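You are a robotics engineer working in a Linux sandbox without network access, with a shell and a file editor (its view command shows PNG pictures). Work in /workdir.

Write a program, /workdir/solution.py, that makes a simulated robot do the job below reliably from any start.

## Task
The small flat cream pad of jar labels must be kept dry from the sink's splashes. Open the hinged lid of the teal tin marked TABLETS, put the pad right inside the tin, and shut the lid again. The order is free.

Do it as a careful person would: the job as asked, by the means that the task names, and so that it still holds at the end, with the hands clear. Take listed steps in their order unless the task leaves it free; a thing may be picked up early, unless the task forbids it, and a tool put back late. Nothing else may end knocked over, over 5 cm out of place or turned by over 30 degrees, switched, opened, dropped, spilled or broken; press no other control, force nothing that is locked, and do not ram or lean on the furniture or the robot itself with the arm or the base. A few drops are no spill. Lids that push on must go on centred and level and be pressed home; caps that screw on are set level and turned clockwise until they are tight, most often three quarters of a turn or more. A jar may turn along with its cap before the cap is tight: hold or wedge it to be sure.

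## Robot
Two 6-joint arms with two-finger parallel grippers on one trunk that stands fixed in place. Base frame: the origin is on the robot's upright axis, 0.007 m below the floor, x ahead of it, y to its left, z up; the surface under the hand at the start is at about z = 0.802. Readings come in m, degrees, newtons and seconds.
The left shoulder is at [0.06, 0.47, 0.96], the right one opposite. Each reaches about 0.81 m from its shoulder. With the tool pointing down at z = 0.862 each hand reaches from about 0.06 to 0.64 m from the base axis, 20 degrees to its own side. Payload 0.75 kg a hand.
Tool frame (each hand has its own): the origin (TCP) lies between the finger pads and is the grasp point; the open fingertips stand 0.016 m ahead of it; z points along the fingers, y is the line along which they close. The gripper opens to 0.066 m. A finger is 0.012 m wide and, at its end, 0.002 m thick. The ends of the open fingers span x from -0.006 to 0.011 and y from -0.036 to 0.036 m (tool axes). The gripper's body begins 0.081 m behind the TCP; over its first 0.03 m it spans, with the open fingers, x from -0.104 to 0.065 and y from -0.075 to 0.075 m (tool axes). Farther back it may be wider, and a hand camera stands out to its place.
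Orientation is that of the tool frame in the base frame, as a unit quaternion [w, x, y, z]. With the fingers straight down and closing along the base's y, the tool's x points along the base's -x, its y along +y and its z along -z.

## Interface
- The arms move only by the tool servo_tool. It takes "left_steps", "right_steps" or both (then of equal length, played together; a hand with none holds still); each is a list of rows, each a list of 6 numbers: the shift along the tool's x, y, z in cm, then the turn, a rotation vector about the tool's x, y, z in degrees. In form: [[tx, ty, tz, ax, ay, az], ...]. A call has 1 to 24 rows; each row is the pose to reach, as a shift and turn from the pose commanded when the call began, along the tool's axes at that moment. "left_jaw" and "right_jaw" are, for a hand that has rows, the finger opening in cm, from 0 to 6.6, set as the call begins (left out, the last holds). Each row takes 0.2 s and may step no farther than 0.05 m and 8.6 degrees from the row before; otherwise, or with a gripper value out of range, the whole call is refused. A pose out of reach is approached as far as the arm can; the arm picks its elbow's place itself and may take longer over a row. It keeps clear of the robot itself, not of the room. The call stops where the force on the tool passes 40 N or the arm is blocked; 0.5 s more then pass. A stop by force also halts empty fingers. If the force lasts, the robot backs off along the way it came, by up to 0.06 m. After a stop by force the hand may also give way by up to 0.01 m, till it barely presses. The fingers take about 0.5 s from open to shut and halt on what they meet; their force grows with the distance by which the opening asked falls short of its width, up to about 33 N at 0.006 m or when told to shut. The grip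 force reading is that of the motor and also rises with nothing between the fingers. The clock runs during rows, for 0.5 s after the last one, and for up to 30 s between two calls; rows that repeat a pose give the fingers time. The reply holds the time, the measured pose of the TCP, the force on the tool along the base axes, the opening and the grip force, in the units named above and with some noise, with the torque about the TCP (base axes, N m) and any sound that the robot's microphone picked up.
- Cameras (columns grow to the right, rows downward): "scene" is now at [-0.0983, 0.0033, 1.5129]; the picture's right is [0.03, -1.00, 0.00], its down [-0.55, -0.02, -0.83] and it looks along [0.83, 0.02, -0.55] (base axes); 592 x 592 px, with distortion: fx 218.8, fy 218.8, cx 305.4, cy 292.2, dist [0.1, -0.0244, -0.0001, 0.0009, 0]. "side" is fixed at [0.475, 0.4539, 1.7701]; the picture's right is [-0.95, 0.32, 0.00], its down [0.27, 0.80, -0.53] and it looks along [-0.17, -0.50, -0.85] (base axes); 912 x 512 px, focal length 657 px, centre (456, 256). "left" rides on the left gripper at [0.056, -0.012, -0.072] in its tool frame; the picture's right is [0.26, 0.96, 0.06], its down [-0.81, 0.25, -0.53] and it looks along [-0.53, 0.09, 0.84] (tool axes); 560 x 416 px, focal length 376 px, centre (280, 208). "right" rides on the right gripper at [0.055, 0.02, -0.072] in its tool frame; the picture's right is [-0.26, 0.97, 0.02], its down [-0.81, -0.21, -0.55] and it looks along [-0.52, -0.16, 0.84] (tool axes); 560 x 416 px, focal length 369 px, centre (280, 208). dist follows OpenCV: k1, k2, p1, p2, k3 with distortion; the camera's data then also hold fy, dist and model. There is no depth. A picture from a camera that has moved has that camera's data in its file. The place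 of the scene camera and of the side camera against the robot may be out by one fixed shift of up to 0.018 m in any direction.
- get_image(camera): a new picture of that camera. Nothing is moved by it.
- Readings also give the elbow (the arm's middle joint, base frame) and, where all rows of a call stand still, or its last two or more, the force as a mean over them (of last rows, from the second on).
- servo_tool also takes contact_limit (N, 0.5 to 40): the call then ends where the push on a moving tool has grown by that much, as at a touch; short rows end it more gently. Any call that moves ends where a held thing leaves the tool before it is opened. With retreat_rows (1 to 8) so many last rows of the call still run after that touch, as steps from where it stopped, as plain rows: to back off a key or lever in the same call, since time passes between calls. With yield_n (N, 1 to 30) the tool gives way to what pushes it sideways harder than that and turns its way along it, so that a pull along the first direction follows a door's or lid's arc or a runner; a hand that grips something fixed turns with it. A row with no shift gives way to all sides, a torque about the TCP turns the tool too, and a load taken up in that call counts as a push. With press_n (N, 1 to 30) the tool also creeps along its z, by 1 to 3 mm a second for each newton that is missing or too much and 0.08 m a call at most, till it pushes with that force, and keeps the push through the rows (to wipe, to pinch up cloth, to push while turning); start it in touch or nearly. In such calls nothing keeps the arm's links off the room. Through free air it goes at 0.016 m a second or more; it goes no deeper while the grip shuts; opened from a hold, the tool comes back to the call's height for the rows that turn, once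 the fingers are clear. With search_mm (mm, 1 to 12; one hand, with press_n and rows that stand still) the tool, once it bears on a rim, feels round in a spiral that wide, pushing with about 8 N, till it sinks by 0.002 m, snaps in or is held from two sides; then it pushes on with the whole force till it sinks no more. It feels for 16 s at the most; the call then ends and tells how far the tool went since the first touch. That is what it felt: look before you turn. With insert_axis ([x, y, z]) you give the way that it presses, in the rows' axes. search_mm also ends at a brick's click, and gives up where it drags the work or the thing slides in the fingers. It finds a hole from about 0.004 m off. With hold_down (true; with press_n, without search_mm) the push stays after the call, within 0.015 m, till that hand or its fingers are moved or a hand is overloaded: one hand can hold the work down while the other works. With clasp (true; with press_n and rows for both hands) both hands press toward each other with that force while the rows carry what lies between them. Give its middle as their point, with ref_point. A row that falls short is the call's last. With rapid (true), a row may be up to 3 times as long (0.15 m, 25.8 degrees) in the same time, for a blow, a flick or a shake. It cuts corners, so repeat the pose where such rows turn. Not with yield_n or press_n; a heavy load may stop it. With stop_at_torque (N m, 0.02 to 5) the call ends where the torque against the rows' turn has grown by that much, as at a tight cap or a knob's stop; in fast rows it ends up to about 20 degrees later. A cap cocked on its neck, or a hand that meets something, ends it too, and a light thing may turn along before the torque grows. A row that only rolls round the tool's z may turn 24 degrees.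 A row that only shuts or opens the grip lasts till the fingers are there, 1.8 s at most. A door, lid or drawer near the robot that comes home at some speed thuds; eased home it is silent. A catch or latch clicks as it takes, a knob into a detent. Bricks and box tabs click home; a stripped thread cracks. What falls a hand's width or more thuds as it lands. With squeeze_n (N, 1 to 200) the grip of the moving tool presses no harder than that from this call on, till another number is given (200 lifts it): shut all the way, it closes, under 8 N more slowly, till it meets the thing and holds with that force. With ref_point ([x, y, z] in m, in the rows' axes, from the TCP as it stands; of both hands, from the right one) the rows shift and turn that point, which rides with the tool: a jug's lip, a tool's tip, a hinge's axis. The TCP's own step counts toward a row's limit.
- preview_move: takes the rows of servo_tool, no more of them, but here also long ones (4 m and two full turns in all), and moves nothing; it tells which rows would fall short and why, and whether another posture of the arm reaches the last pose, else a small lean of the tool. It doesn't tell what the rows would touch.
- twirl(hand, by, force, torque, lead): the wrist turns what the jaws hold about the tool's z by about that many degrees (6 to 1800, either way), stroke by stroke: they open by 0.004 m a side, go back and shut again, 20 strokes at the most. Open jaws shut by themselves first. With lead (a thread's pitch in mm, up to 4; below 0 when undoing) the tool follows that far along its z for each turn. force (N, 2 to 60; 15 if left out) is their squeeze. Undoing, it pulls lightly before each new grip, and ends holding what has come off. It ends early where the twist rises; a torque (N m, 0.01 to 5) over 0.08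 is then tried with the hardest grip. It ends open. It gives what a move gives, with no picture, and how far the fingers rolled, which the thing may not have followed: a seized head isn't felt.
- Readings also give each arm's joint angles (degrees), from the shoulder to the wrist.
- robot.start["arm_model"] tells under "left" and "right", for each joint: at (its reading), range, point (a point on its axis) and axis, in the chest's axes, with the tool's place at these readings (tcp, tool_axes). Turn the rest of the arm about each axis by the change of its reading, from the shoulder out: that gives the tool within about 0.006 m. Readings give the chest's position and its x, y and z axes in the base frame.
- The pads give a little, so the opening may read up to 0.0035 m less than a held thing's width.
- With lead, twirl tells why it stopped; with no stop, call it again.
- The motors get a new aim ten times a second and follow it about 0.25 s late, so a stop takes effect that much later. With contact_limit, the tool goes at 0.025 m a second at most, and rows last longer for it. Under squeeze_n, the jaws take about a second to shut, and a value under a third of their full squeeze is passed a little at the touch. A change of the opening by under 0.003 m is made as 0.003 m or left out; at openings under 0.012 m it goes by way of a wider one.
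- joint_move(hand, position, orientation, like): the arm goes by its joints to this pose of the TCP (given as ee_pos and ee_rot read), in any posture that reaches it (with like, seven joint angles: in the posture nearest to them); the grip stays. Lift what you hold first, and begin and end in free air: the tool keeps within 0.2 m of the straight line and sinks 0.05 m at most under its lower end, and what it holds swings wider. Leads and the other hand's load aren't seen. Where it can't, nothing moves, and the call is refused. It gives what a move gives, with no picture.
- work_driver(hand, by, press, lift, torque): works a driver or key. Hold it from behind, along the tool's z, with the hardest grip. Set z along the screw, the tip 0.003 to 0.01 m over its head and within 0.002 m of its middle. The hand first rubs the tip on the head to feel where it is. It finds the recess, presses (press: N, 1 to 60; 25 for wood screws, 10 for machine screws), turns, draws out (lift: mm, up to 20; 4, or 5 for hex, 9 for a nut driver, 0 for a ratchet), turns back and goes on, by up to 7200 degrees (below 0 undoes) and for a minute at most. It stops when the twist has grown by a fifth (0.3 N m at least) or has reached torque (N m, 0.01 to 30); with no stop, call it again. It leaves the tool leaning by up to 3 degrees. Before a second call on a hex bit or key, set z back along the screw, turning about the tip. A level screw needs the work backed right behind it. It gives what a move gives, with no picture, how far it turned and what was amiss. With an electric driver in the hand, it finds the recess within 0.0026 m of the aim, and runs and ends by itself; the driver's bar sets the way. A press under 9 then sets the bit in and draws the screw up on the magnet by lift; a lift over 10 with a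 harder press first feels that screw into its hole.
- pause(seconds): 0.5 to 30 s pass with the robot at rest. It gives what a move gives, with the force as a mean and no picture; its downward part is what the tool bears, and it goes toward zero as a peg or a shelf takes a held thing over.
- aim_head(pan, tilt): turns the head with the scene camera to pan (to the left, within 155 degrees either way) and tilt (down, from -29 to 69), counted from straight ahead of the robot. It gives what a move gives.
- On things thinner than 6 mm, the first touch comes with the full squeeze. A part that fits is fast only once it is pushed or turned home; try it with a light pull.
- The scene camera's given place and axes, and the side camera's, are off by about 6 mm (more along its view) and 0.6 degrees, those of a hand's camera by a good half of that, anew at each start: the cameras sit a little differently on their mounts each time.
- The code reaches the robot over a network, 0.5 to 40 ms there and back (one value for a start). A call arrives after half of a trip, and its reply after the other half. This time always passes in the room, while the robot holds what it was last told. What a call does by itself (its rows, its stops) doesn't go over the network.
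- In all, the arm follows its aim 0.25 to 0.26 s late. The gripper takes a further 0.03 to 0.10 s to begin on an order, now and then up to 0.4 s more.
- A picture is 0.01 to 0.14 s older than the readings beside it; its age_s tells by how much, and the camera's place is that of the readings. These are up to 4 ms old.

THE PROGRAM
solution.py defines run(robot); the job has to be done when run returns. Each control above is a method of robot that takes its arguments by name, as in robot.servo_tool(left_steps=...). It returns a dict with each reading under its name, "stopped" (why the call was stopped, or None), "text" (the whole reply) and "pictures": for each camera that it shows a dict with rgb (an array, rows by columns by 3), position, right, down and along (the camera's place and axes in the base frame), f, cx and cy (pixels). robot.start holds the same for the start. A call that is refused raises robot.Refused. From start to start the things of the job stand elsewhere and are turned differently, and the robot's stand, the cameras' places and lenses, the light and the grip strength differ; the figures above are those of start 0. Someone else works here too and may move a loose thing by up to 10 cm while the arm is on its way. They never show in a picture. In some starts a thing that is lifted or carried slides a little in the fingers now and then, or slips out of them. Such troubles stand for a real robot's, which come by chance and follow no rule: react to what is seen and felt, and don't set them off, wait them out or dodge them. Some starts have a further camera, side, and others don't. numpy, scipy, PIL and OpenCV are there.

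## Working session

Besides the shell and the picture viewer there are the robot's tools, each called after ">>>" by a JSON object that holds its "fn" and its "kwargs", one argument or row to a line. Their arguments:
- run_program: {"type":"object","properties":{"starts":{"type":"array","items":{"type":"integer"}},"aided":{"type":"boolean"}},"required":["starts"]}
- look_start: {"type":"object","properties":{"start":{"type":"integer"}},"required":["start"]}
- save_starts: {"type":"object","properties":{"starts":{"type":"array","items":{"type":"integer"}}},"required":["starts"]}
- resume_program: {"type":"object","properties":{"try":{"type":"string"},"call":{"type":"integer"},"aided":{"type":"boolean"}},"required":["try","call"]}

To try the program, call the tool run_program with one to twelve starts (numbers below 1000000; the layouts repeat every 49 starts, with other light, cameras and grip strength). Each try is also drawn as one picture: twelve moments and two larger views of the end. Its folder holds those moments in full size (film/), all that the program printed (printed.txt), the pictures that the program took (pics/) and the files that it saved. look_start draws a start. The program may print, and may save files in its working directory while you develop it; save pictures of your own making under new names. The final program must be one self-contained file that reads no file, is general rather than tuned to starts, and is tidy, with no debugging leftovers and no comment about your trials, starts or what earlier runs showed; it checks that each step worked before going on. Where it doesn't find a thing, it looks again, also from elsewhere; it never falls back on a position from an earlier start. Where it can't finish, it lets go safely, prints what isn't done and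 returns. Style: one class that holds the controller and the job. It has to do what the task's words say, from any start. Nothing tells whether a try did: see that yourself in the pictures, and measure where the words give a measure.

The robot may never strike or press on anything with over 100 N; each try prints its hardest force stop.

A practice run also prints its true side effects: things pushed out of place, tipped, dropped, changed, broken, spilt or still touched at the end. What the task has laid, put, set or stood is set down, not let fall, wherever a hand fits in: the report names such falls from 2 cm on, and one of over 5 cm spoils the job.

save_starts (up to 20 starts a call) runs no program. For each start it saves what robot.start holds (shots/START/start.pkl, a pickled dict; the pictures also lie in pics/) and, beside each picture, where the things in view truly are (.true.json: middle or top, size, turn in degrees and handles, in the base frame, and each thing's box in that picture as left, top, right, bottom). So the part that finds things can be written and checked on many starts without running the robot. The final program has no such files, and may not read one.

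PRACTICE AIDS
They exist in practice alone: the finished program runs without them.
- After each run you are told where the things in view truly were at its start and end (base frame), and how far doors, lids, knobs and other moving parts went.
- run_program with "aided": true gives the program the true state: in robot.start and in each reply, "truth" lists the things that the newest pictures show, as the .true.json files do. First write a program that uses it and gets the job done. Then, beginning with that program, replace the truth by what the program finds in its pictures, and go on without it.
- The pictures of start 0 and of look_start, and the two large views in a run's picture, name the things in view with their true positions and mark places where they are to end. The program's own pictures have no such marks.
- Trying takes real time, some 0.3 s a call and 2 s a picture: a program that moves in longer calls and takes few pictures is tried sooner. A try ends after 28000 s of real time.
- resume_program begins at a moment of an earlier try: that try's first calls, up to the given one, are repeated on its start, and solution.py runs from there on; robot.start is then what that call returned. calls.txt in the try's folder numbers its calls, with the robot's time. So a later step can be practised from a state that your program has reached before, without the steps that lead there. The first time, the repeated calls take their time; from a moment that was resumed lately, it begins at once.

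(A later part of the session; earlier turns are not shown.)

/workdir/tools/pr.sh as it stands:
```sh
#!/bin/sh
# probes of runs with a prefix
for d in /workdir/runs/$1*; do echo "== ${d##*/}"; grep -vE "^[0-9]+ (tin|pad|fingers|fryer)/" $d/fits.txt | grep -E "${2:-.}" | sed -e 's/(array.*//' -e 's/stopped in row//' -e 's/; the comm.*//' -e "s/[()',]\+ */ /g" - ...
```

>>> {"fn": "run_program", "kwargs": {
  "starts": [0,3,6,7,8,9,10,11,12,13,14,15],
  "aided": true
}}

```text
start 0: the program ran to its end; ended at 123 s after 72 calls; force stops 0; side effects: none; picture: runs/042_start0/film.png
truly, at the start (base frame, m): tablets tin lid middle [0.44, 0.045, 0.983], turned to 12.1 degrees (shut 0.0, open 100.0); pad of jar labels middle [0.339, 0.244, 0.92], turned 99.0 degrees; tablets tin middle [0.441, 0.045, 0.942], turned 115.0 degrees; left fryer dial middle [0.572, 0.273, 1.165], turned to 0.0 degrees (shut 0.0, open 240.0); right fryer dial middle [0.582, 0.099, 1.165], turned to 0.0 degrees (shut 0.0, open 240.0); dishwasher tablet middle [0.445, 0.098, 0.929], turned -153.0 degrees; dishwasher tablet middle [0.463, 0.056, 0.929], turned -150.0 degrees; left fryer drawer middle [0.614, 0.276, 0.994], slid to 0.0 (shut 0.0, open 0.2); right fryer drawer middle [0.624, 0.101, 0.994], slid to 0.0 (shut 0.0, open 0.2); washing-up bowl middle [0.555, -0.662, 0.881], turned -86.0 degrees
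truly, at the end (base frame, m): tablets tin lid middle [0.442, 0.045, 0.971], turned to -0.0 degrees (shut 0.0, open 100.0); pad of jar labels middle [0.426, 0.057, 0.939], turned 114.0 degrees; tablets tin middle [0.441, 0.045, 0.942], turned 115.0 degrees; left fryer dial middle [0.572, 0.273, 1.165], turned to 0.0 degrees (shut 0.0, open 240.0); left fryer drawer middle [0.614, 0.276, 0.994], slid to 0.0 (shut 0.0, open 0.2)
truly, parts that move: tablets tin lid turns from 0 (shut) to 100 (open) degrees: 12.1 at the start, -0 to 98.3 on the way, -0 at the end; left fryer dial turns from 0 (shut) to 240 (open) degrees: 0 at the start, 0 to 0 on the way, 0 at the end; right fryer dial turns from 0 (shut) to 240 (open) degrees: 0 at the start, 0 to 0 on the way, 0 at the end; left fryer drawer slides from 0 (shut) to 200 (open) mm: 0 at the start, 0 to 0 on the way, 0 at the end; right fryer drawer slides from 0 (shut) to 200 (open) mm: 0 at the start, 0 to 0 on the way, 0 at the end; dishwasher door turns from 0 (shut) to 88 (open) degrees: -0 at the start, -0 to -0 on the way, -0 at the end

start 3: the program ran to its end; ended at 200 s after 97 calls; force stops 0; side effects: none; picture: runs/042_start3/film.png
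truly, at the start (base frame, m): tablets tin lid middle [0.468, -0.055, 0.972], turned to 9.2 degrees (shut 0.0, open 100.0); pad of jar labels middle [0.479, 0.232, 0.912], turned 6.0 degrees; tablets tin middle [0.468, -0.055, 0.934], turned -19.0 degrees; dishwasher tablet middle [0.417, -0.062, 0.921], turned 76.0 degrees; dishwasher tablet middle [0.461, -0.078, 0.921], turned 76.0 degrees; left fryer dial middle [0.654, 0.208, 1.157], turned to 0.0 degrees (shut 0.0, open 240.0); right fryer dial middle [0.657, 0.033, 1.157], turned to 0.0 degrees (shut 0.0, open 240.0)
truly, at the end (base frame, m): tablets tin lid middle [0.468, -0.056, 0.963], turned to -0.0 degrees (shut 0.0, open 100.0); pad of jar labels middle [0.458, -0.05, 0.931], turned -9.0 degrees; tablets tin middle [0.468, -0.055, 0.934], turned -19.0 degrees
truly, parts that move: tablets tin lid turns from 0 (shut) to 100 (open) degrees: 9.2 at the start, -0 to 96.4 on the way, -0 at the end; left fryer dial turns from 0 (shut) to 240 (open) degrees: 0 at the start, 0 to 0 on the way, 0 at the end; right fryer dial turns from 0 (shut) to 240 (open) degrees: 0 at the start, 0 to 0 on the way, 0 at the end; right fryer drawer slides from 0 (shut) to 200 (open) mm: 0 at the start, 0 to 0 on the way, 0 at the end; left fryer drawer slides from 0 (shut) to 200 (open) mm: 0 at the start, 0 to 0 on the way, 0 at the end
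Trouble: the pad isn't where it was seen.

start 6: the program ran to its end; ended at 1213 s after 940 calls; force stops 0; side effects: none; picture: runs/042_start6/film.png
truly, at the start (base frame, m): tablets tin lid middle [0.455, 0.043, 0.961], turned to -0.0 degrees (shut 0.0, open 100.0); pad of jar labels middle [0.489, 0.196, 0.91], turned -87.0 degrees; tablets tin middle [0.454, 0.043, 0.932], turned 111.0 degrees; right fryer dial middle [0.612, 0.129, 1.154], turned to 0.0 degrees (shut 0.0, open 240.0); left fryer dial middle [0.598, 0.304, 1.154], turned to 0.0 degrees (shut 0.0, open 240.0); right fryer drawer middle [0.654, 0.133, 0.984], slid to 0.0 (shut 0.0, open 0.2)
truly, at the end (base frame, m): tablets tin lid middle [0.409, 0.052, 0.963], turned to 2.6 degrees (shut 0.0, open 100.0); pad of jar labels middle [0.489, 0.196, 0.91], turned -87.0 degrees; tablets tin middle [0.409, 0.052, 0.932], turned 89.0 degrees; left fryer dial middle [0.598, 0.304, 1.154], turned to 0.0 degrees (shut 0.0, open 240.0)
truly, parts that move: tablets tin lid turns from 0 (shut) to 100 (open) degrees: -0 at the start, -0 to 13.4 on the way, 2.6 at the end; right fryer dial turns from 0 (shut) to 240 (open) degrees: 0 at the start, 0 to 0 on the way, 0 at the end; left fryer dial turns from 0 (shut) to 240 (open) degrees: 0 at the start, 0 to 0 on the way, 0 at the end; right fryer drawer slides from 0 (shut) to 200 (open) mm: 0 at the start, 0 to 0 on the way, 0 at the end; left fryer drawer slides from 0 (shut) to 200 (open) mm: 0 at the start, 0 to 0 on the way, 0 at the end
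Trouble: no hand can release the catch.
Trouble: the tin can't be moved.
Trouble: the tin can't be moved.
Trouble: the tin can't be moved.
Trouble: the tin can't be moved.
Trouble: the tin can't be moved.
Trouble: the tin can't be moved.
Trouble: the tin can't be moved.
Not done: the pad isn't in the tin.

start 7: the program ran to its end; ended at 173 s after 79 calls; force stops 0; side effects: none; picture: runs/042_start7/film.png
truly, at the start (base frame, m): tablets tin lid middle [0.43, -0.068, 0.972], turned to 10.7 degrees (shut 0.0, open 100.0); pad of jar labels middle [0.422, 0.088, 0.911], turned 11.0 degrees; tablets tin middle [0.43, -0.069, 0.933], turned 13.0 degrees; dishwasher tablet middle [0.39, -0.102, 0.919], turned 108.0 degrees; dishwasher tablet middle [0.377, -0.055, 0.919], turned 103.0 degrees; right fryer dial middle [0.634, 0.039, 1.155], turned to 0.0 degrees (shut 0.0, open 240.0); left fryer dial middle [0.631, 0.214, 1.155], turned to 0.0 degrees (shut 0.0, open 240.0)
truly, at the end (base frame, m): tablets tin lid middle [0.43, -0.07, 0.962], turned to -0.0 degrees (shut 0.0, open 100.0); pad of jar labels middle [0.414, -0.079, 0.93], turned 103.0 degrees; tablets tin middle [0.43, -0.069, 0.933], turned 13.0 degrees; dishwasher tablet middle [0.39, -0.102, 0.919], turned 108.0 degrees
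truly, parts that move: tablets tin lid turns from 0 (shut) to 100 (open) degrees: 10.7 at the start, -0 to 96.9 on the way, -0 at the end; right fryer dial turns from 0 (shut) to 240 (open) degrees: 0 at the start, 0 to 0 on the way, 0 at the end; left fryer dial turns from 0 (shut) to 240 (open) degrees: 0 at the start, 0 to 0 on the way, 0 at the end; right fryer drawer slides from 0 (shut) to 200 (open) mm: 0 at the start, 0 to 0 on the way, 0 at the end; left fryer drawer slides from 0 (shut) to 200 (open) mm: 0 at the start, 0 to 0 on the way, 0 at the end; dishwasher door turns from 0 (shut) to 88 (open) degrees: -0 at the start, -0 to -0 on the way, -0 at the end

start 8: the program ran to its end; ended at 1840 s after 1302 calls; force stops 6, the hardest at 40 N; side effects: tablet tin was pushed out of place; picture: runs/042_start8/film.png
truly, at the start (base frame, m): tablets tin lid middle [0.517, -0.067, 0.968], turned to -0.0 degrees (shut 0.0, open 100.0); pad of jar labels middle [0.524, 0.116, 0.918], turned -106.0 degrees; tablets tin middle [0.516, -0.066, 0.94], turned 54.0 degrees
truly, at the end (base frame, m): tablets tin lid middle [0.517, -0.086, 0.968], turned to -0.0 degrees (shut 0.0, open 100.0); pad of jar labels middle [0.524, 0.116, 0.918], turned -106.0 degrees; tablets tin middle [0.517, -0.085, 0.94], turned 3.0 degrees
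truly, parts that move: tablets tin lid turns from 0 (shut) to 100 (open) degrees: -0 at the start, -0 to 9.9 on the way, -0 at the end; right fryer dial turns from 0 (shut) to 240 (open) degrees: 0 at the start, 0 to 0 on the way, 0 at the end; right fryer drawer slides from 0 (shut) to 200 (open) mm: -0 at the start, -0 to -0 on the way, 0 at the end; left fryer dial turns from 0 (shut) to 240 (open) degrees: 0 at the start, 0 to 0 on the way, 0 at the end; left fryer drawer slides from 0 (shut) to 200 (open) mm: 0 at the start, 0 to 0 on the way, 0 at the end; hot tap turns from 0 (shut) to 80 (open) degrees: 0 at the start, 0 to 0 on the way, 0 at the end
Trouble: the tin isn't where it was seen.
Trouble: the tin can't be moved.
Trouble: the tin can't be moved.
Trouble: the tin can't be moved.
Trouble: the tin can't be moved.
Trouble: the tin can't be moved.
Trouble: the tin can't be moved.
Trouble: the tin can't be moved.
Not done: the pad isn't in the tin.

start 9: the program ran to its end; ended at 492 s after 311 calls; force stops 0; side effects: none; picture: runs/042_start9/film.png
truly, at the start (base frame, m): tablets tin lid middle [0.473, -0.034, 0.963], turned to -0.0 degrees (shut 0.0, open 100.0); pad of jar labels middle [0.453, 0.09, 0.913], turned -21.0 degrees; tablets tin middle [0.473, -0.035, 0.935], turned -170.0 degrees; left fryer dial middle [0.578, 0.233, 1.157], turned to 0.0 degrees (shut 0.0, open 240.0); left fryer drawer middle [0.62, 0.236, 0.987], slid to 0.0 (shut 0.0, open 0.2)
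truly, at the end (base frame, m): tablets tin lid middle [0.472, -0.035, 0.963], turned to -0.0 degrees (shut 0.0, open 100.0); pad of jar labels middle [0.464, -0.038, 0.932], turned -22.0 degrees; tablets tin middle [0.473, -0.036, 0.935], turned -170.0 degrees; left fryer dial middle [0.578, 0.233, 1.157], turned to 0.0 degrees (shut 0.0, open 240.0)
truly, parts that move: tablets tin lid turns from 0 (shut) to 100 (open) degrees: -0 at the start, -0 to 98.7 on the way, -0 at the end; left fryer dial turns from 0 (shut) to 240 (open) degrees: 0 at the start, 0 to 0 on the way, 0 at the end; left fryer drawer slides from 0 (shut) to 200 (open) mm: 0 at the start, 0 to 0 on the way, 0 at the end; right fryer dial turns from 0 (shut) to 240 (open) degrees: 0 at the start, 0 to 0 on the way, 0 at the end; right fryer drawer slides from 0 (shut) to 200 (open) mm: 0 at the start, 0 to 0 on the way, 0 at the end; dishwasher door turns from 0 (shut) to 88 (open) degrees: -0 at the start, -0 to -0 on the way, -0 at the end
Trouble: the tin can't be moved.

start 10: the program ran to its end; ended at 490 s after 312 calls; force stops 0; side effects: none; picture: runs/042_start10/film.png
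truly, at the start (base frame, m): tablets tin lid middle [0.49, -0.015, 0.959], turned to -0.0 degrees (shut 0.0, open 100.0); pad of jar labels middle [0.391, 0.134, 0.908], turned 28.0 degrees; tablets tin middle [0.49, -0.016, 0.93], turned -176.0 degrees; left fryer dial middle [0.597, 0.242, 1.153], turned to 0.0 degrees (shut 0.0, open 240.0); right fryer dial middle [0.596, 0.067, 1.153], turned to 0.0 degrees (shut 0.0, open 240.0)
truly, at the end (base frame, m): tablets tin lid middle [0.463, -0.015, 0.959], turned to -0.0 degrees (shut 0.0, open 100.0); pad of jar labels middle [0.452, -0.02, 0.927], turned -26.0 degrees; tablets tin middle [0.464, -0.016, 0.93], turned -175.0 degrees; left fryer dial middle [0.597, 0.242, 1.153], turned to 0.0 degrees (shut 0.0, open 240.0)
truly, parts that move: tablets tin lid turns from 0 (shut) to 100 (open) degrees: -0 at the start, -0 to 98.3 on the way, -0 at the end; left fryer dial turns from 0 (shut) to 240 (open) degrees: 0 at the start, 0 to 0 on the way, 0 at the end; right fryer dial turns from 0 (shut) to 240 (open) degrees: 0 at the start, 0 to 0 on the way, 0 at the end; right fryer drawer slides from 0 (shut) to 200 (open) mm: 0 at the start, 0 to 0 on the way, 0 at the end; left fryer drawer slides from 0 (shut) to 200 (open) mm: 0 at the start, 0 to 0 on the way, 0 at the end; hot tap turns from 0 (shut) to 80 (open) degrees: 0 at the start, 0 to 0 on the way, 0 at the end; dishwasher door turns from 0 (shut) to 88 (open) degrees: -0 at the start, -0 to -0 on the way, -0 at the end
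Trouble: the tin can't be moved.

start 11: the program ran to its end; ended at 337 s after 196 calls; force stops 0; side effects: none; picture: runs/042_start11/film.png
truly, at the start (base frame, m): tablets tin lid middle [0.446, -0.017, 0.954], turned to -0.0 degrees (shut 0.0, open 100.0); pad of jar labels middle [0.451, 0.171, 0.903], turned -103.0 degrees; tablets tin middle [0.447, -0.018, 0.925], turned -100.0 degrees; left fryer dial middle [0.574, 0.242, 1.148], turned to 0.0 degrees (shut 0.0, open 240.0); right fryer dial middle [0.573, 0.067, 1.148], turned to 0.0 degrees (shut 0.0, open 240.0); left fryer drawer middle [0.616, 0.242, 0.977], slid to 0.0 (shut 0.0, open 0.2); right fryer drawer middle [0.615, 0.067, 0.977], slid to -0.0 (shut 0.0, open 0.2); air fryer middle [0.709, 0.153, 1.053], turned -90.0 degrees; washing-up bowl middle [0.493, -0.69, 0.864], turned -90.0 degrees; tap spout middle [0.735, -0.549, 1.217], turned to 35.0 degrees (shut -40.0, open 40.0)
truly, at the end (base frame, m): tablets tin lid middle [0.433, -0.007, 0.954], turned to -0.0 degrees (shut 0.0, open 100.0); pad of jar labels middle [0.435, -0.011, 0.922], turned -177.0 degrees; tablets tin middle [0.434, -0.007, 0.925], turned -86.0 degrees; left fryer dial middle [0.574, 0.242, 1.148], turned to 0.0 degrees (shut 0.0, open 240.0)
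truly, parts that move: tablets tin lid turns from 0 (shut) to 100 (open) degrees: -0 at the start, -0 to 90 on the way, -0 at the end; left fryer dial turns from 0 (shut) to 240 (open) degrees: 0 at the start, 0 to 0 on the way, 0 at the end; right fryer dial turns from 0 (shut) to 240 (open) degrees: 0 at the start, 0 to 0 on the way, 0 at the end; left fryer drawer slides from 0 (shut) to 200 (open) mm: 0 at the start, 0 to 0 on the way, 0 at the end; right fryer drawer slides from 0 (shut) to 200 (open) mm: -0 at the start, -0 to -0 on the way, 0 at the end; tap spout turns from -40 (shut) to 40 (open) degrees: 35 at the start, 35 to 35 on the way, 35 at the end; dishwasher door turns from 0 (shut) to 88 (open) degrees: -0 at the start, -0 to -0 on the way, -0 at the end

start 12: the program ran to its end; ended at 216 s after 132 calls; force stops 0; side effects: none; picture: runs/042_start12/film.png
truly, at the start (base frame, m): tablets tin lid middle [0.463, 0.054, 0.957], turned to 0.0 degrees (shut 0.0, open 100.0); pad of jar labels middle [0.395, 0.199, 0.906], turned -67.0 degrees; tablets tin middle [0.463, 0.053, 0.928], turned -176.0 degrees; left fryer dial middle [0.638, 0.262, 1.15], turned to 0.0 degrees (shut 0.0, open 240.0); right fryer dial middle [0.64, 0.087, 1.15], turned to 0.0 degrees (shut 0.0, open 240.0); left fryer drawer middle [0.68, 0.262, 0.98], slid to 0.0 (shut 0.0, open 0.2); right fryer drawer middle [0.682, 0.087, 0.98], slid to 0.0 (shut 0.0, open 0.2)
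truly, at the end (base frame, m): tablets tin lid middle [0.463, 0.056, 0.957], turned to 0.0 degrees (shut 0.0, open 100.0); pad of jar labels middle [0.455, 0.055, 0.925], turned -85.0 degrees; tablets tin middle [0.463, 0.055, 0.928], turned -176.0 degrees; left fryer dial middle [0.638, 0.262, 1.15], turned to 0.0 degrees (shut 0.0, open 240.0)
truly, parts that move: tablets tin lid turns from 0 (shut) to 100 (open) degrees: 0 at the start, 0 to 98.6 on the way, 0 at the end; left fryer dial turns from 0 (shut) to 240 (open) degrees: 0 at the start, 0 to 0 on the way, 0 at the end; right fryer dial turns from 0 (shut) to 240 (open) degrees: 0 at the start, 0 to 0 on the way, 0 at the end; left fryer drawer slides from 0 (shut) to 200 (open) mm: 0 at the start, 0 to 0 on the way, 0 at the end; right fryer drawer slides from 0 (shut) to 200 (open) mm: 0 at the start, 0 to 0 on the way, 0 at the end; dishwasher door turns from 0 (shut) to 88 (open) degrees: -0 at the start, -0 to -0 on the way, -0 at the end
Trouble: the pad isn't where it was seen.

start 13: the program ran to its end; ended at 284 s after 195 calls; force stops 0; side effects: none; picture: runs/042_start13/film.png
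truly, at the start (base frame, m): tablets tin lid middle [0.416, -0.039, 0.96], turned to -0.0 degrees (shut 0.0, open 100.0); pad of jar labels middle [0.415, 0.239, 0.91], turned 21.0 degrees; tablets tin middle [0.416, -0.04, 0.932], turned 172.0 degrees; right fryer dial middle [0.632, 0.032, 1.154], turned to 0.0 degrees (shut 0.0, open 240.0); left fryer dial middle [0.647, 0.206, 1.154], turned to 0.0 degrees (shut 0.0, open 240.0); washing-up bowl middle [0.495, -0.717, 0.871], turned -95.0 degrees
truly, at the end (base frame, m): tablets tin lid middle [0.407, -0.106, 1.014], turned to 99.4 degrees (shut 0.0, open 100.0); pad of jar labels middle [0.379, 0.052, 0.935], turned 83.0 degrees; tablets tin middle [0.416, -0.038, 0.932], turned 173.0 degrees
truly, parts that move: tablets tin lid turns from 0 (shut) to 100 (open) degrees: -0 at the start, -0 to 99.4 on the way, 99.4 at the end; right fryer dial turns from 0 (shut) to 240 (open) degrees: 0 at the start, 0 to 0 on the way, 0 at the end; left fryer dial turns from 0 (shut) to 240 (open) degrees: 0 at the start, 0 to 0 on the way, 0 at the end; right fryer drawer slides from 0 (shut) to 200 (open) mm: 0 at the start, 0 to 0 on the way, 0 at the end; left fryer drawer slides from 0 (shut) to 200 (open) mm: 0 at the start, 0 to 0 on the way, 0 at the end; dishwasher door turns from 0 (shut) to 88 (open) degrees: -0 at the start, -0 to -0 on the way, -0 at the end
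Trouble: the pad isn't between the fingers.
Trouble: the pad wasn't found.
Trouble: the pad wasn't found.
Trouble: the pad wasn't found.
Trouble: the pad wasn't found.
Trouble: the pad wasn't found.
Trouble: the pad wasn't found.
Trouble: the pad wasn't found.
Not done: the pad isn't in the tin.

start 14: the program ran to its end; ended at 463 s after 311 calls; force stops 0; side effects: none; picture: runs/042_start14/film.png
truly, at the start (base frame, m): tablets tin lid middle [0.477, 0.004, 0.96], turned to -0.0 degrees (shut 0.0, open 100.0); pad of jar labels middle [0.562, 0.2, 0.909], turned 171.0 degrees; tablets tin middle [0.476, 0.005, 0.931], turned 24.0 degrees; right fryer dial middle [0.635, 0.086, 1.153], turned to 0.0 degrees (shut 0.0, open 240.0); left fryer dial middle [0.641, 0.261, 1.153], turned to 0.0 degrees (shut 0.0, open 240.0); washing-up bowl middle [0.519, -0.666, 0.87], turned -92.0 degrees
truly, at the end (base frame, m): tablets tin lid middle [0.482, 0.005, 0.96], turned to -0.0 degrees (shut 0.0, open 100.0); pad of jar labels middle [0.47, -0.008, 0.928], turned -169.0 degrees; tablets tin middle [0.481, 0.006, 0.931], turned 21.0 degrees; left fryer dial middle [0.641, 0.261, 1.153], turned to 0.0 degrees (shut 0.0, open 240.0)
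truly, parts that move: tablets tin lid turns from 0 (shut) to 100 (open) degrees: -0 at the start, -0 to 97.9 on the way, -0 at the end; right fryer dial turns from 0 (shut) to 240 (open) degrees: 0 at the start, 0 to 0 on the way, 0 at the end; left fryer dial turns from 0 (shut) to 240 (open) degrees: 0 at the start, 0 to 0 on the way, 0 at the end; right fryer drawer slides from 0 (shut) to 200 (open) mm: 0 at the start, 0 to 0 on the way, 0 at the end; left fryer drawer slides from 0 (shut) to 200 (open) mm: 0 at the start, 0 to 0 on the way, 0 at the end; dishwasher door turns from 0 (shut) to 88 (open) degrees: -0 at the start, -0 to -0 on the way, -0 at the end
Trouble: the tin can't be moved.

start 15: the program ran to its end; ended at 167 s after 96 calls; force stops 0; side effects: none; picture: runs/042_start15/film.png
truly, at the start (base frame, m): tablets tin lid middle [0.366, -0.022, 0.97], turned to 8.5 degrees (shut 0.0, open 100.0); pad of jar labels middle [0.368, 0.159, 0.91], turned 175.0 degrees; tablets tin middle [0.366, -0.022, 0.932], turned -82.0 degrees; dishwasher tablet middle [0.337, 0.021, 0.919], turned 13.0 degrees; right fryer dial middle [0.56, 0.047, 1.155], turned to 0.0 degrees (shut 0.0, open 240.0); dishwasher tablet middle [0.342, -0.026, 0.919], turned 12.0 degrees; left fryer dial middle [0.554, 0.222, 1.155], turned to 0.0 degrees (shut 0.0, open 240.0); dishwasher tablet middle [0.347, -0.071, 0.919], turned 9.0 degrees; dishwasher tablet middle [0.396, -0.067, 0.919], turned 8.0 degrees; right fryer drawer middle [0.602, 0.049, 0.984], slid to 0.0 (shut 0.0, open 0.2); left fryer drawer middle [0.596, 0.223, 0.984], slid to 0.0 (shut 0.0, open 0.2)
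truly, at the end (base frame, m): tablets tin lid middle [0.365, -0.022, 0.961], turned to -0.0 degrees (shut 0.0, open 100.0); pad of jar labels middle [0.367, -0.02, 0.929], turned -172.0 degrees; tablets tin middle [0.366, -0.022, 0.932], turned -82.0 degrees; left fryer dial middle [0.554, 0.222, 1.155], turned to 0.0 degrees (shut 0.0, open 240.0)
truly, parts that move: tablets tin lid turns from 0 (shut) to 100 (open) degrees: 8.5 at the start, -0 to 97.1 on the way, -0 at the end; right fryer dial turns from 0 (shut) to 240 (open) degrees: 0 at the start, 0 to 0 on the way, 0 at the end; left fryer dial turns from 0 (shut) to 240 (open) degrees: 0 at the start, 0 to 0 on the way, 0 at the end; right fryer drawer slides from 0 (shut) to 200 (open) mm: 0 at the start, 0 to 0 on the way, 0 at the end; left fryer drawer slides from 0 (shut) to 200 (open) mm: 0 at the start, 0 to 0 on the way, 0 at the end; dishwasher door turns from 0 (shut) to 88 (open) degrees: -0 at the start, -0 to -0 on the way, -0 at the end
Trouble: the pad isn't between the fingers.
```

```bash
cd /workdir && tools/pr.sh 042_start6 | head -42; tools/pr.sh 042_start8 | head -40
```

```text
== 042_start6
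8 release the catch left [-40 -131] 
8 TROUBLE no hand can release the catch
16 move the tin left [10 -3] 
28 pinched l 3 -1 2 F -4 21 2 w 7.2 | tin [0.459 0.034 0.932] 107.0 0 lid -0.0
33 move the tin left [11 -3] 
43 pinched l 2 0 -0 F -6 23 1 w 29.9 | tin [0.449 0.04 0.932] 109.0 0 lid -0.0
45 STOP 20 left hand : the held thing left the tool
46 dragged l 50 56 -2 F 2 -5 3 w 0.0 | tin [0.421 0.049 0.932] 39.0 0 lid -0.0
51 move the tin left [12 7] 
60 pinched l 2 -1 2 F -9 1 1 w 0.0 | tin [0.426 0.056 0.932] 45.0 0 lid 0.0
65 move the tin left [12 -55] 
74 pinched l 1 1 0 F -14 -0 -0 w 31.3 | tin [0.427 0.058 0.932] 44.0 0 lid 0.0
75 STOP 9 left hand : the held thing left the tool
76 dragged l -33 61 1 F 7 -1 2 w 7.6 | tin [0.427 0.056 0.932] 36.0 0 lid 0.0
81 move the tin left [13 6] 
92 pinched l 0 1 -0 F -14 -2 0 w 31.3 | tin [0.427 0.057 0.932] 37.0 0 lid -0.0
94 dragged l -0 3 -2 F -30 -5 -2 w 31.3 | tin [0.429 -0.002 0.932] 8.0 0 lid 0.0
99 release the catch right [-159 -4] 
113 hold 0.4 l 3 -2 1 F -14 -4 -1 w 16.2 | tin [0.429 -0.004 0.932] 9.0 0 lid -0.0
115 hold 0.7 l 7 -6 1 F -4 1 7 w 15.8 | tin [0.425 -0.01 0.932] 5.0 0 lid -0.0
117 hold 1 l 7 -7 1 F -18 1 7 w 16.6 | tin [0.425 -0.01 0.932] 5.0 0 lid -0.0
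119 hold 1 l 7 -7 0 F -14 2 12 w 16.6 | tin [0.425 -0.01 0.932] 5.0 0 lid -0.0
125 lift 0.012 r 2 0 -0 F -2 1 -16 w 65.9 l -0 -3 0 F -15 1 12 w 16.6 | tin [0.425 -0.01 0.932] 5.0 0 lid 0.1
127 lift 0.02 r 2 0 0 F -3 6 -18 w 65.9 l -0 -3 0 F -16 0 12 w 16.6 | tin [0.425 -0.01 0.932] 5.0 0 lid 0.1
129 lift 0.028 r 2 1 19 F -0 -0 -12 w 65.9 l 0 -3 2 F -17 -0 13 w 17.3 | tin [0.425 -0.01 0.932] 5.0 0 lid 9.0
132 STOP 3 left hand : the held thing left the tool
140 move the tin left [12 0] 
150 pinched l 1 2 0 F -18 -15 -3 w 0.0 | tin [0.414 -0.007 0.932] 2.0 0 lid 5.7
155 move the tin left [8 0] 
164 pinched l 2 -1 1 F -21 -18 -5 w 0.0 | tin [0.414 -0.007 0.932] 2.0 0 lid 2.6
169 move the tin left [7 0] 
179 pinched l 1 0 1 F -15 -12 -1 w 31.3 | tin [0.414 -0.008 0.932] 3.0 0 lid 2.6
180 STOP 20 left hand : the held thing left the tool
181 dragged l 77 -37 1 F -4 -4 -2 w 0.0 | tin [0.416 0.056 0.932] 18.0 0 lid 2.5
186 move the tin left [12 -4] 
198 pinched l 1 0 -1 F -16 -11 -0 w 30.6 | tin [0.416 0.056 0.932] 18.0 0 lid 2.6
199 STOP 6 left hand : the held thing left the tool
200 dragged l 51 -73 -2 F -6 -3 -3 w 0.0 | tin [0.414 0.054 0.932] 22.0 0 lid 2.6
205 move the tin left [12 -5] 
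215 pinched l 1 0 -0 F -20 -7 0 w 31.7 | tin [0.414 0.055 0.932] 22.0 0 lid 2.6
216 STOP 6 left hand : the held thing left the tool
== 042_start8
9 release the catch right [-130 -9] 
26 hold 0.4 l 2 1 -0 F -1 -2 6 w 15.0 | tin [0.517 -0.067 0.94] 55.0 0 lid -0.0
28 hold 0.7 l 2 2 -1 F -6 -1 15 w 15.9 | tin [0.517 -0.067 0.94] 55.0 0 lid -0.0
30 hold 1 l 2 2 -2 F 8 -5 25 w 15.9 | tin [0.517 -0.067 0.94] 55.0 0 lid -0.0
32 hold 1 l 2 2 -2 F 8 -3 27 w 16.0 | tin [0.517 -0.067 0.94] 55.0 0 lid -0.0
39 lift 0.012 r -0 -2 1 F -3 -3 -14 w 66.0 l -1 -1 -2 F 8 -3 28 w 16.1 | tin [0.517 -0.067 0.94] 55.0 0 lid 0.0
41 lift 0.02 r 0 -2 3 F -3 -4 -17 w 66.0 l -1 -1 -2 F 6 -2 27 w 15.9 | tin [0.517 -0.067 0.94] 55.0 1 lid 0.1
43 lift 0.028 r 1 -2 7 F -1 -3 -18 w 66.0 l -1 -1 -1 F 6 -2 27 w 15.9 | tin [0.519 -0.067 0.942] 55.0 3 lid 0.1
45 lift 0.036 r 1 -1 11 F 1 4 -19 w 66.0 l -1 -1 -1 F 7 -2 28 w 15.9 | tin [0.52 -0.067 0.944] 56.0 4 lid 0.1
54 move the tin right [-94 4] 
67 pinched r 2 2 4 F 4 15 21 w 1.0 | tin [0.526 -0.053 0.94] 59.0 0 lid -0.0
72 move the tin right [-82 8] 
85 pinched r 0 -1 -7 F 3 2 7 w 0.0 | tin [0.497 -0.049 0.94] 55.0 0 lid -0.0
90 move the tin right [-70 8] 
103 pinched r -0 -1 -2 F 0 -14 1 w 17.2 | tin [0.485 -0.038 0.94] 50.0 0 lid -0.0
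108 move the tin right [-16 8] 
121 pinched r 0 3 -1 F -0 -9 1 w 10.9 | tin [0.483 -0.027 0.94] 52.0 0 lid -0.0
126 move the tin right [-71 8] 
139 pinched r -1 3 2 F -1 -29 -1 w 29.6 | tin [0.472 -0.019 0.94] 47.0 0 lid -0.0
142 dragged r -7 2 -4 F 0 20 2 w 29.6 | tin [0.468 -0.142 0.94] 1.0 0 lid -0.0
147 release the catch right [-129 -9] 
151 TROUBLE the tin isn t where it was seen
161 move the tin right [-114 15] 
174 pinched r -1 -1 -2 F 0 3 5 w 31.7 | tin [0.468 -0.142 0.94] 1.0 0 lid 0.0
176 dragged r -1 -2 -2 F 2 -19 -4 w 31.7 | tin [0.48 -0.176 0.94] -1.0 1 lid 0.0
181 release the catch right [-129 -10] 
199 hold 0.4 l 3 -1 1 F -15 -3 2 w 14.2 | tin [0.479 -0.179 0.94] -1.0 0 lid -0.0
201 hold 0.7 l 4 -2 0 F -11 2 7 w 15.1 | tin [0.479 -0.18 0.94] -1.0 0 lid -0.0
203 hold 1 l 5 -2 -0 F -16 2 10 w 15.6 | tin [0.479 -0.18 0.94] -1.0 0 lid -0.0
205 hold 1 l 5 -3 -0 F -25 -3 9 w 15.9 | tin [0.479 -0.18 0.94] -1.0 0 lid -0.0
212 lift 0.012 r -0 -1 -1 F -2 -2 -18 w 66.0 l 2 -3 -1 F -28 -4 10 w 15.7 | tin [0.479 -0.18 0.94] -2.0 0 lid 0.5
214 lift 0.02 r -1 -0 15 F -1 -3 -12 w 66.0 l 2 -2 1 F -28 -5 12 w 15.5 | tin [0.479 -0.18 0.94] -2.0 0 lid 8.1
216 STOP 6 left hand : the held thing left the tool
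224 move the tin right [-114 4] 
235 pinched r 0 -0 1 F 1 -2 4 w 0.0 | tin [0.483 -0.179 0.94] 0.0 0 lid 2.6
240 move the tin right [-114 5] 
250 heard: click
253 pinched r 4 1 -7 F 9 -11 2 w 8.3 | tin [0.493 -0.175 0.94] 2.0 0 lid -0.0
258 move the tin right [-114 5] 
```

```bash
cd /workdir && awk '$1>=14 && $1<=66' runs/042_start6/fits.txt | cut -c1-170; echo; awk '$1>=54 && $1<=105' runs/042_start8/fits.txt | cut -c1-170; cat tools/fs.py; ls runs/042_start6/fit_0[1-6]*
```

```text
14 tin/left [0.85] at 0.455 0.040 22 z0 0.910 lid -0.5 rel [ 3.  2. -2.]
16 pad/left [1.0] at 0.490 0.195 94 z0 0.910 lid -0.4 rel [-2.  1.  2.]
16 move the tin left [10, -3] (array([-1.  ,  0.9 , -0.13]), np.float64(1.0))
18 tin/left [0.79, 0.79, 0.79] at 0.454 0.041 21 z0 0.910 lid -0.2 rel [ 3. -2. -0.]
18 tin/left [0.52, 0.43, 0.79] at 0.454 0.040 20 z0 0.910 lid -0.1 rel [-0. -1. -0.]
21 tin/left [0.38, 0.38, 0.26] at 0.454 0.041 21 z0 0.910 lid -0.2 rel [-1. -1. -1.]
28 pinched  l 3,-1,2 F -4,21,2 w 7.2 | tin [0.459, 0.034, 0.932] 107.0 0 lid -0.0
32 tin/left [0.81, 0.81, 0.81] at 0.452 0.041 19 z0 0.910 lid 0.1 rel [ 5. -5. -2.]
33 move the tin left [11, -3] (array([-1. ,  0.9,  0. ]), np.float64(1.0))
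35 tin/left [0.76, 0.76, 0.76] at 0.453 0.041 19 z0 0.910 lid 0.2 rel [-2. -0.  2.]
35 tin/left [0.52, 0.31, 0.74] at 0.453 0.041 19 z0 0.910 lid 0.2 rel [-0. -0.  0.]
38 tin/left [0.45, 0.45, 0.45] at 0.452 0.042 19 z0 0.910 lid 0.2 rel [ 0. -1.  0.]
43 pinched  l 2,0,-0 F -6,23,1 w 29.9 | tin [0.449, 0.04, 0.932] 109.0 0 lid -0.0
45 STOP stopped in row 20 (left hand): the held thing left the tool; the comma [3.7, -4.3, 3.0] [-1.0, -0.1, 0.4]
46 dragged  l 50,56,-2 F 2,-5,3 w 0.0 | tin [0.421, 0.049, 0.932] 39.0 0 lid -0.0
50 tin/left [0.71, 0.71, 0.71] at 0.424 0.051 -51 z0 0.909 lid -0.1 rel [ 6. 18.  2.]
50 tin/left [0.44, 0.42, 0.71] at 0.424 0.052 310 z0 0.909 lid -0.1 rel [0. 1. 0.]
51 move the tin left [12, 7] (array([-1.  ,  0.75,  0.13]), np.float64(1.0))
53 tin/left [0.8, 0.8, 0.8] at 0.423 0.051 -50 z0 0.910 lid -0.3 rel [-0.  1. -1.]
56 tin/left [0.55, 0.55, 0.56] at 0.424 0.051 -50 z0 0.909 lid -0.2 rel [-1. -1. -0.]
60 pinched  l 2,-1,2 F -9,1,1 w 0.0 | tin [0.426, 0.056, 0.932] 45.0 0 lid 0.0
64 tin/left [0.8, 0.8, 0.8] at 0.424 0.054 -47 z0 0.909 lid -0.4 rel [ 3. -0.  1.]
65 move the tin left [12, -55] (array([-1.  ,  0.75,  0.13]), np.float64(1.0))

54 tin/right [0.85] at 0.516 -0.067 -34 z0 0.912 lid -0.0 rel [-10.   3.  -1.]
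54 move the tin right [-94, 4] (array([1.  , 0.45, 0.39]), np.float64(1.0))
57 tin/right [0.82, 0.82, 0.82] at 0.515 -0.067 -33 z0 0.914 lid 0.1 rel [ 3. -2. -0.]
60 tin/right [0.51, 0.53, 0.52] at 0.517 -0.066 -34 z0 0.914 lid 0.4 rel [-2. -2.  2.]
67 pinched  r 2,2,4 F 4,15,21 w 1.0 | tin [0.526, -0.053, 0.94] 59.0 0 lid -0.0
71 tin/right [0.7, 0.83, 0.68] at 0.504 -0.067 -38 z0 0.914 lid 1.3 rel [22. 11. -3.]
72 move the tin right [-82, 8] (array([-1.  ,  0.45,  0.39]), np.float64(1.0))
75 tin/right [0.91] at 0.501 -0.067 -39 z0 0.914 lid 0.2 rel [ 3. -3.  2.]
78 tin/right [0.59, 0.61, 0.61] at 0.501 -0.067 -39 z0 0.914 lid 0.2 rel [-2. -0.  1.]
85 pinched  r 0,-1,-7 F 3,2,7 w 0.0 | tin [0.497, -0.049, 0.94] 55.0 0 lid -0.0
89 tin/right [0.66, 0.72, 0.73] at 0.496 -0.061 -44 z0 0.914 lid 4.2 rel [ 22. -10.  10.]
89 tin/right [0.73, 0.36, 0.35] at 0.496 -0.063 -44 z0 0.914 lid 5.2 rel [ 1. -0. -0.]
90 move the tin right [-70, 8] (array([1.  , 0.3 , 0.39]), np.float64(1.0))
93 tin/right [0.86] at 0.494 -0.061 -44 z0 0.914 lid 2.8 rel [ 2.  1. -8.]
96 tin/right [0.58, 0.57, 0.57] at 0.495 -0.059 -43 z0 0.914 lid 2.5 rel [ 2. -2.  1.]
103 pinched  r -0,-1,-2 F 0,-14,1 w 17.2 | tin [0.485, -0.038, 0.94] 50.0 0 lid -0.0
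import sys,glob,cv2,numpy as np
# usage: fs.py cols scale run:pattern ...
n,scale=int(sys.argv[1]),float(sys.argv[2]); ims=[]
for a in sys.argv[3:]:
    run,pats=a.split(':')
    for p in pats.split(','):
        for f in sorted(glob.glob(f'/workdir/runs/{run}/'+(p if '/' in p else f'fit_{p}*'))):
            im=cv2.resize(cv2.imread(f),(int(560*scale),int(416*scale)),interpolation=cv2.INTER_AREA); cv2.putText(im,run[4:]+' '+f.split('/')[-1][:-4],(4,14),0,.45,(0,255,255),1); ims.append(im)
while len(ims)%n: ims.append(ims[0]*0)
cv2.imwrite('/workdir/v/a.png',np.vstack([np.hstack(ims[i:i+n]) for i in range(0,len(ims),n)]))
runs/042_start6/fit_012_fryer_scene.jpg
runs/042_start6/fit_012_pad_scene.jpg
runs/042_start6/fit_012_tin_scene.jpg
runs/042_start6/fit_014_tin_left.jpg
runs/042_start6/fit_016_pad_left.jpg
runs/042_start6/fit_018_tin_left.jpg
runs/042_start6/fit_021_tin_left.jpg
runs/042_start6/fit_032_tin_left.jpg
runs/042_start6/fit_035_tin_left.jpg
runs/042_start6/fit_038_tin_left.jpg
runs/042_start6/fit_050_tin_left.jpg
runs/042_start6/fit_053_tin_left.jpg
runs/042_start6/fit_056_tin_left.jpg
runs/042_start6/fit_064_tin_left.jpg
runs/042_start6/fit_067_tin_left.jpg
```

```bash
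cd /workdir && python3 tools/fs.py 3 0.9 042_start6:018,021,056 042_start8:057,060,071,075,078,096
```

```text
(no output)
```

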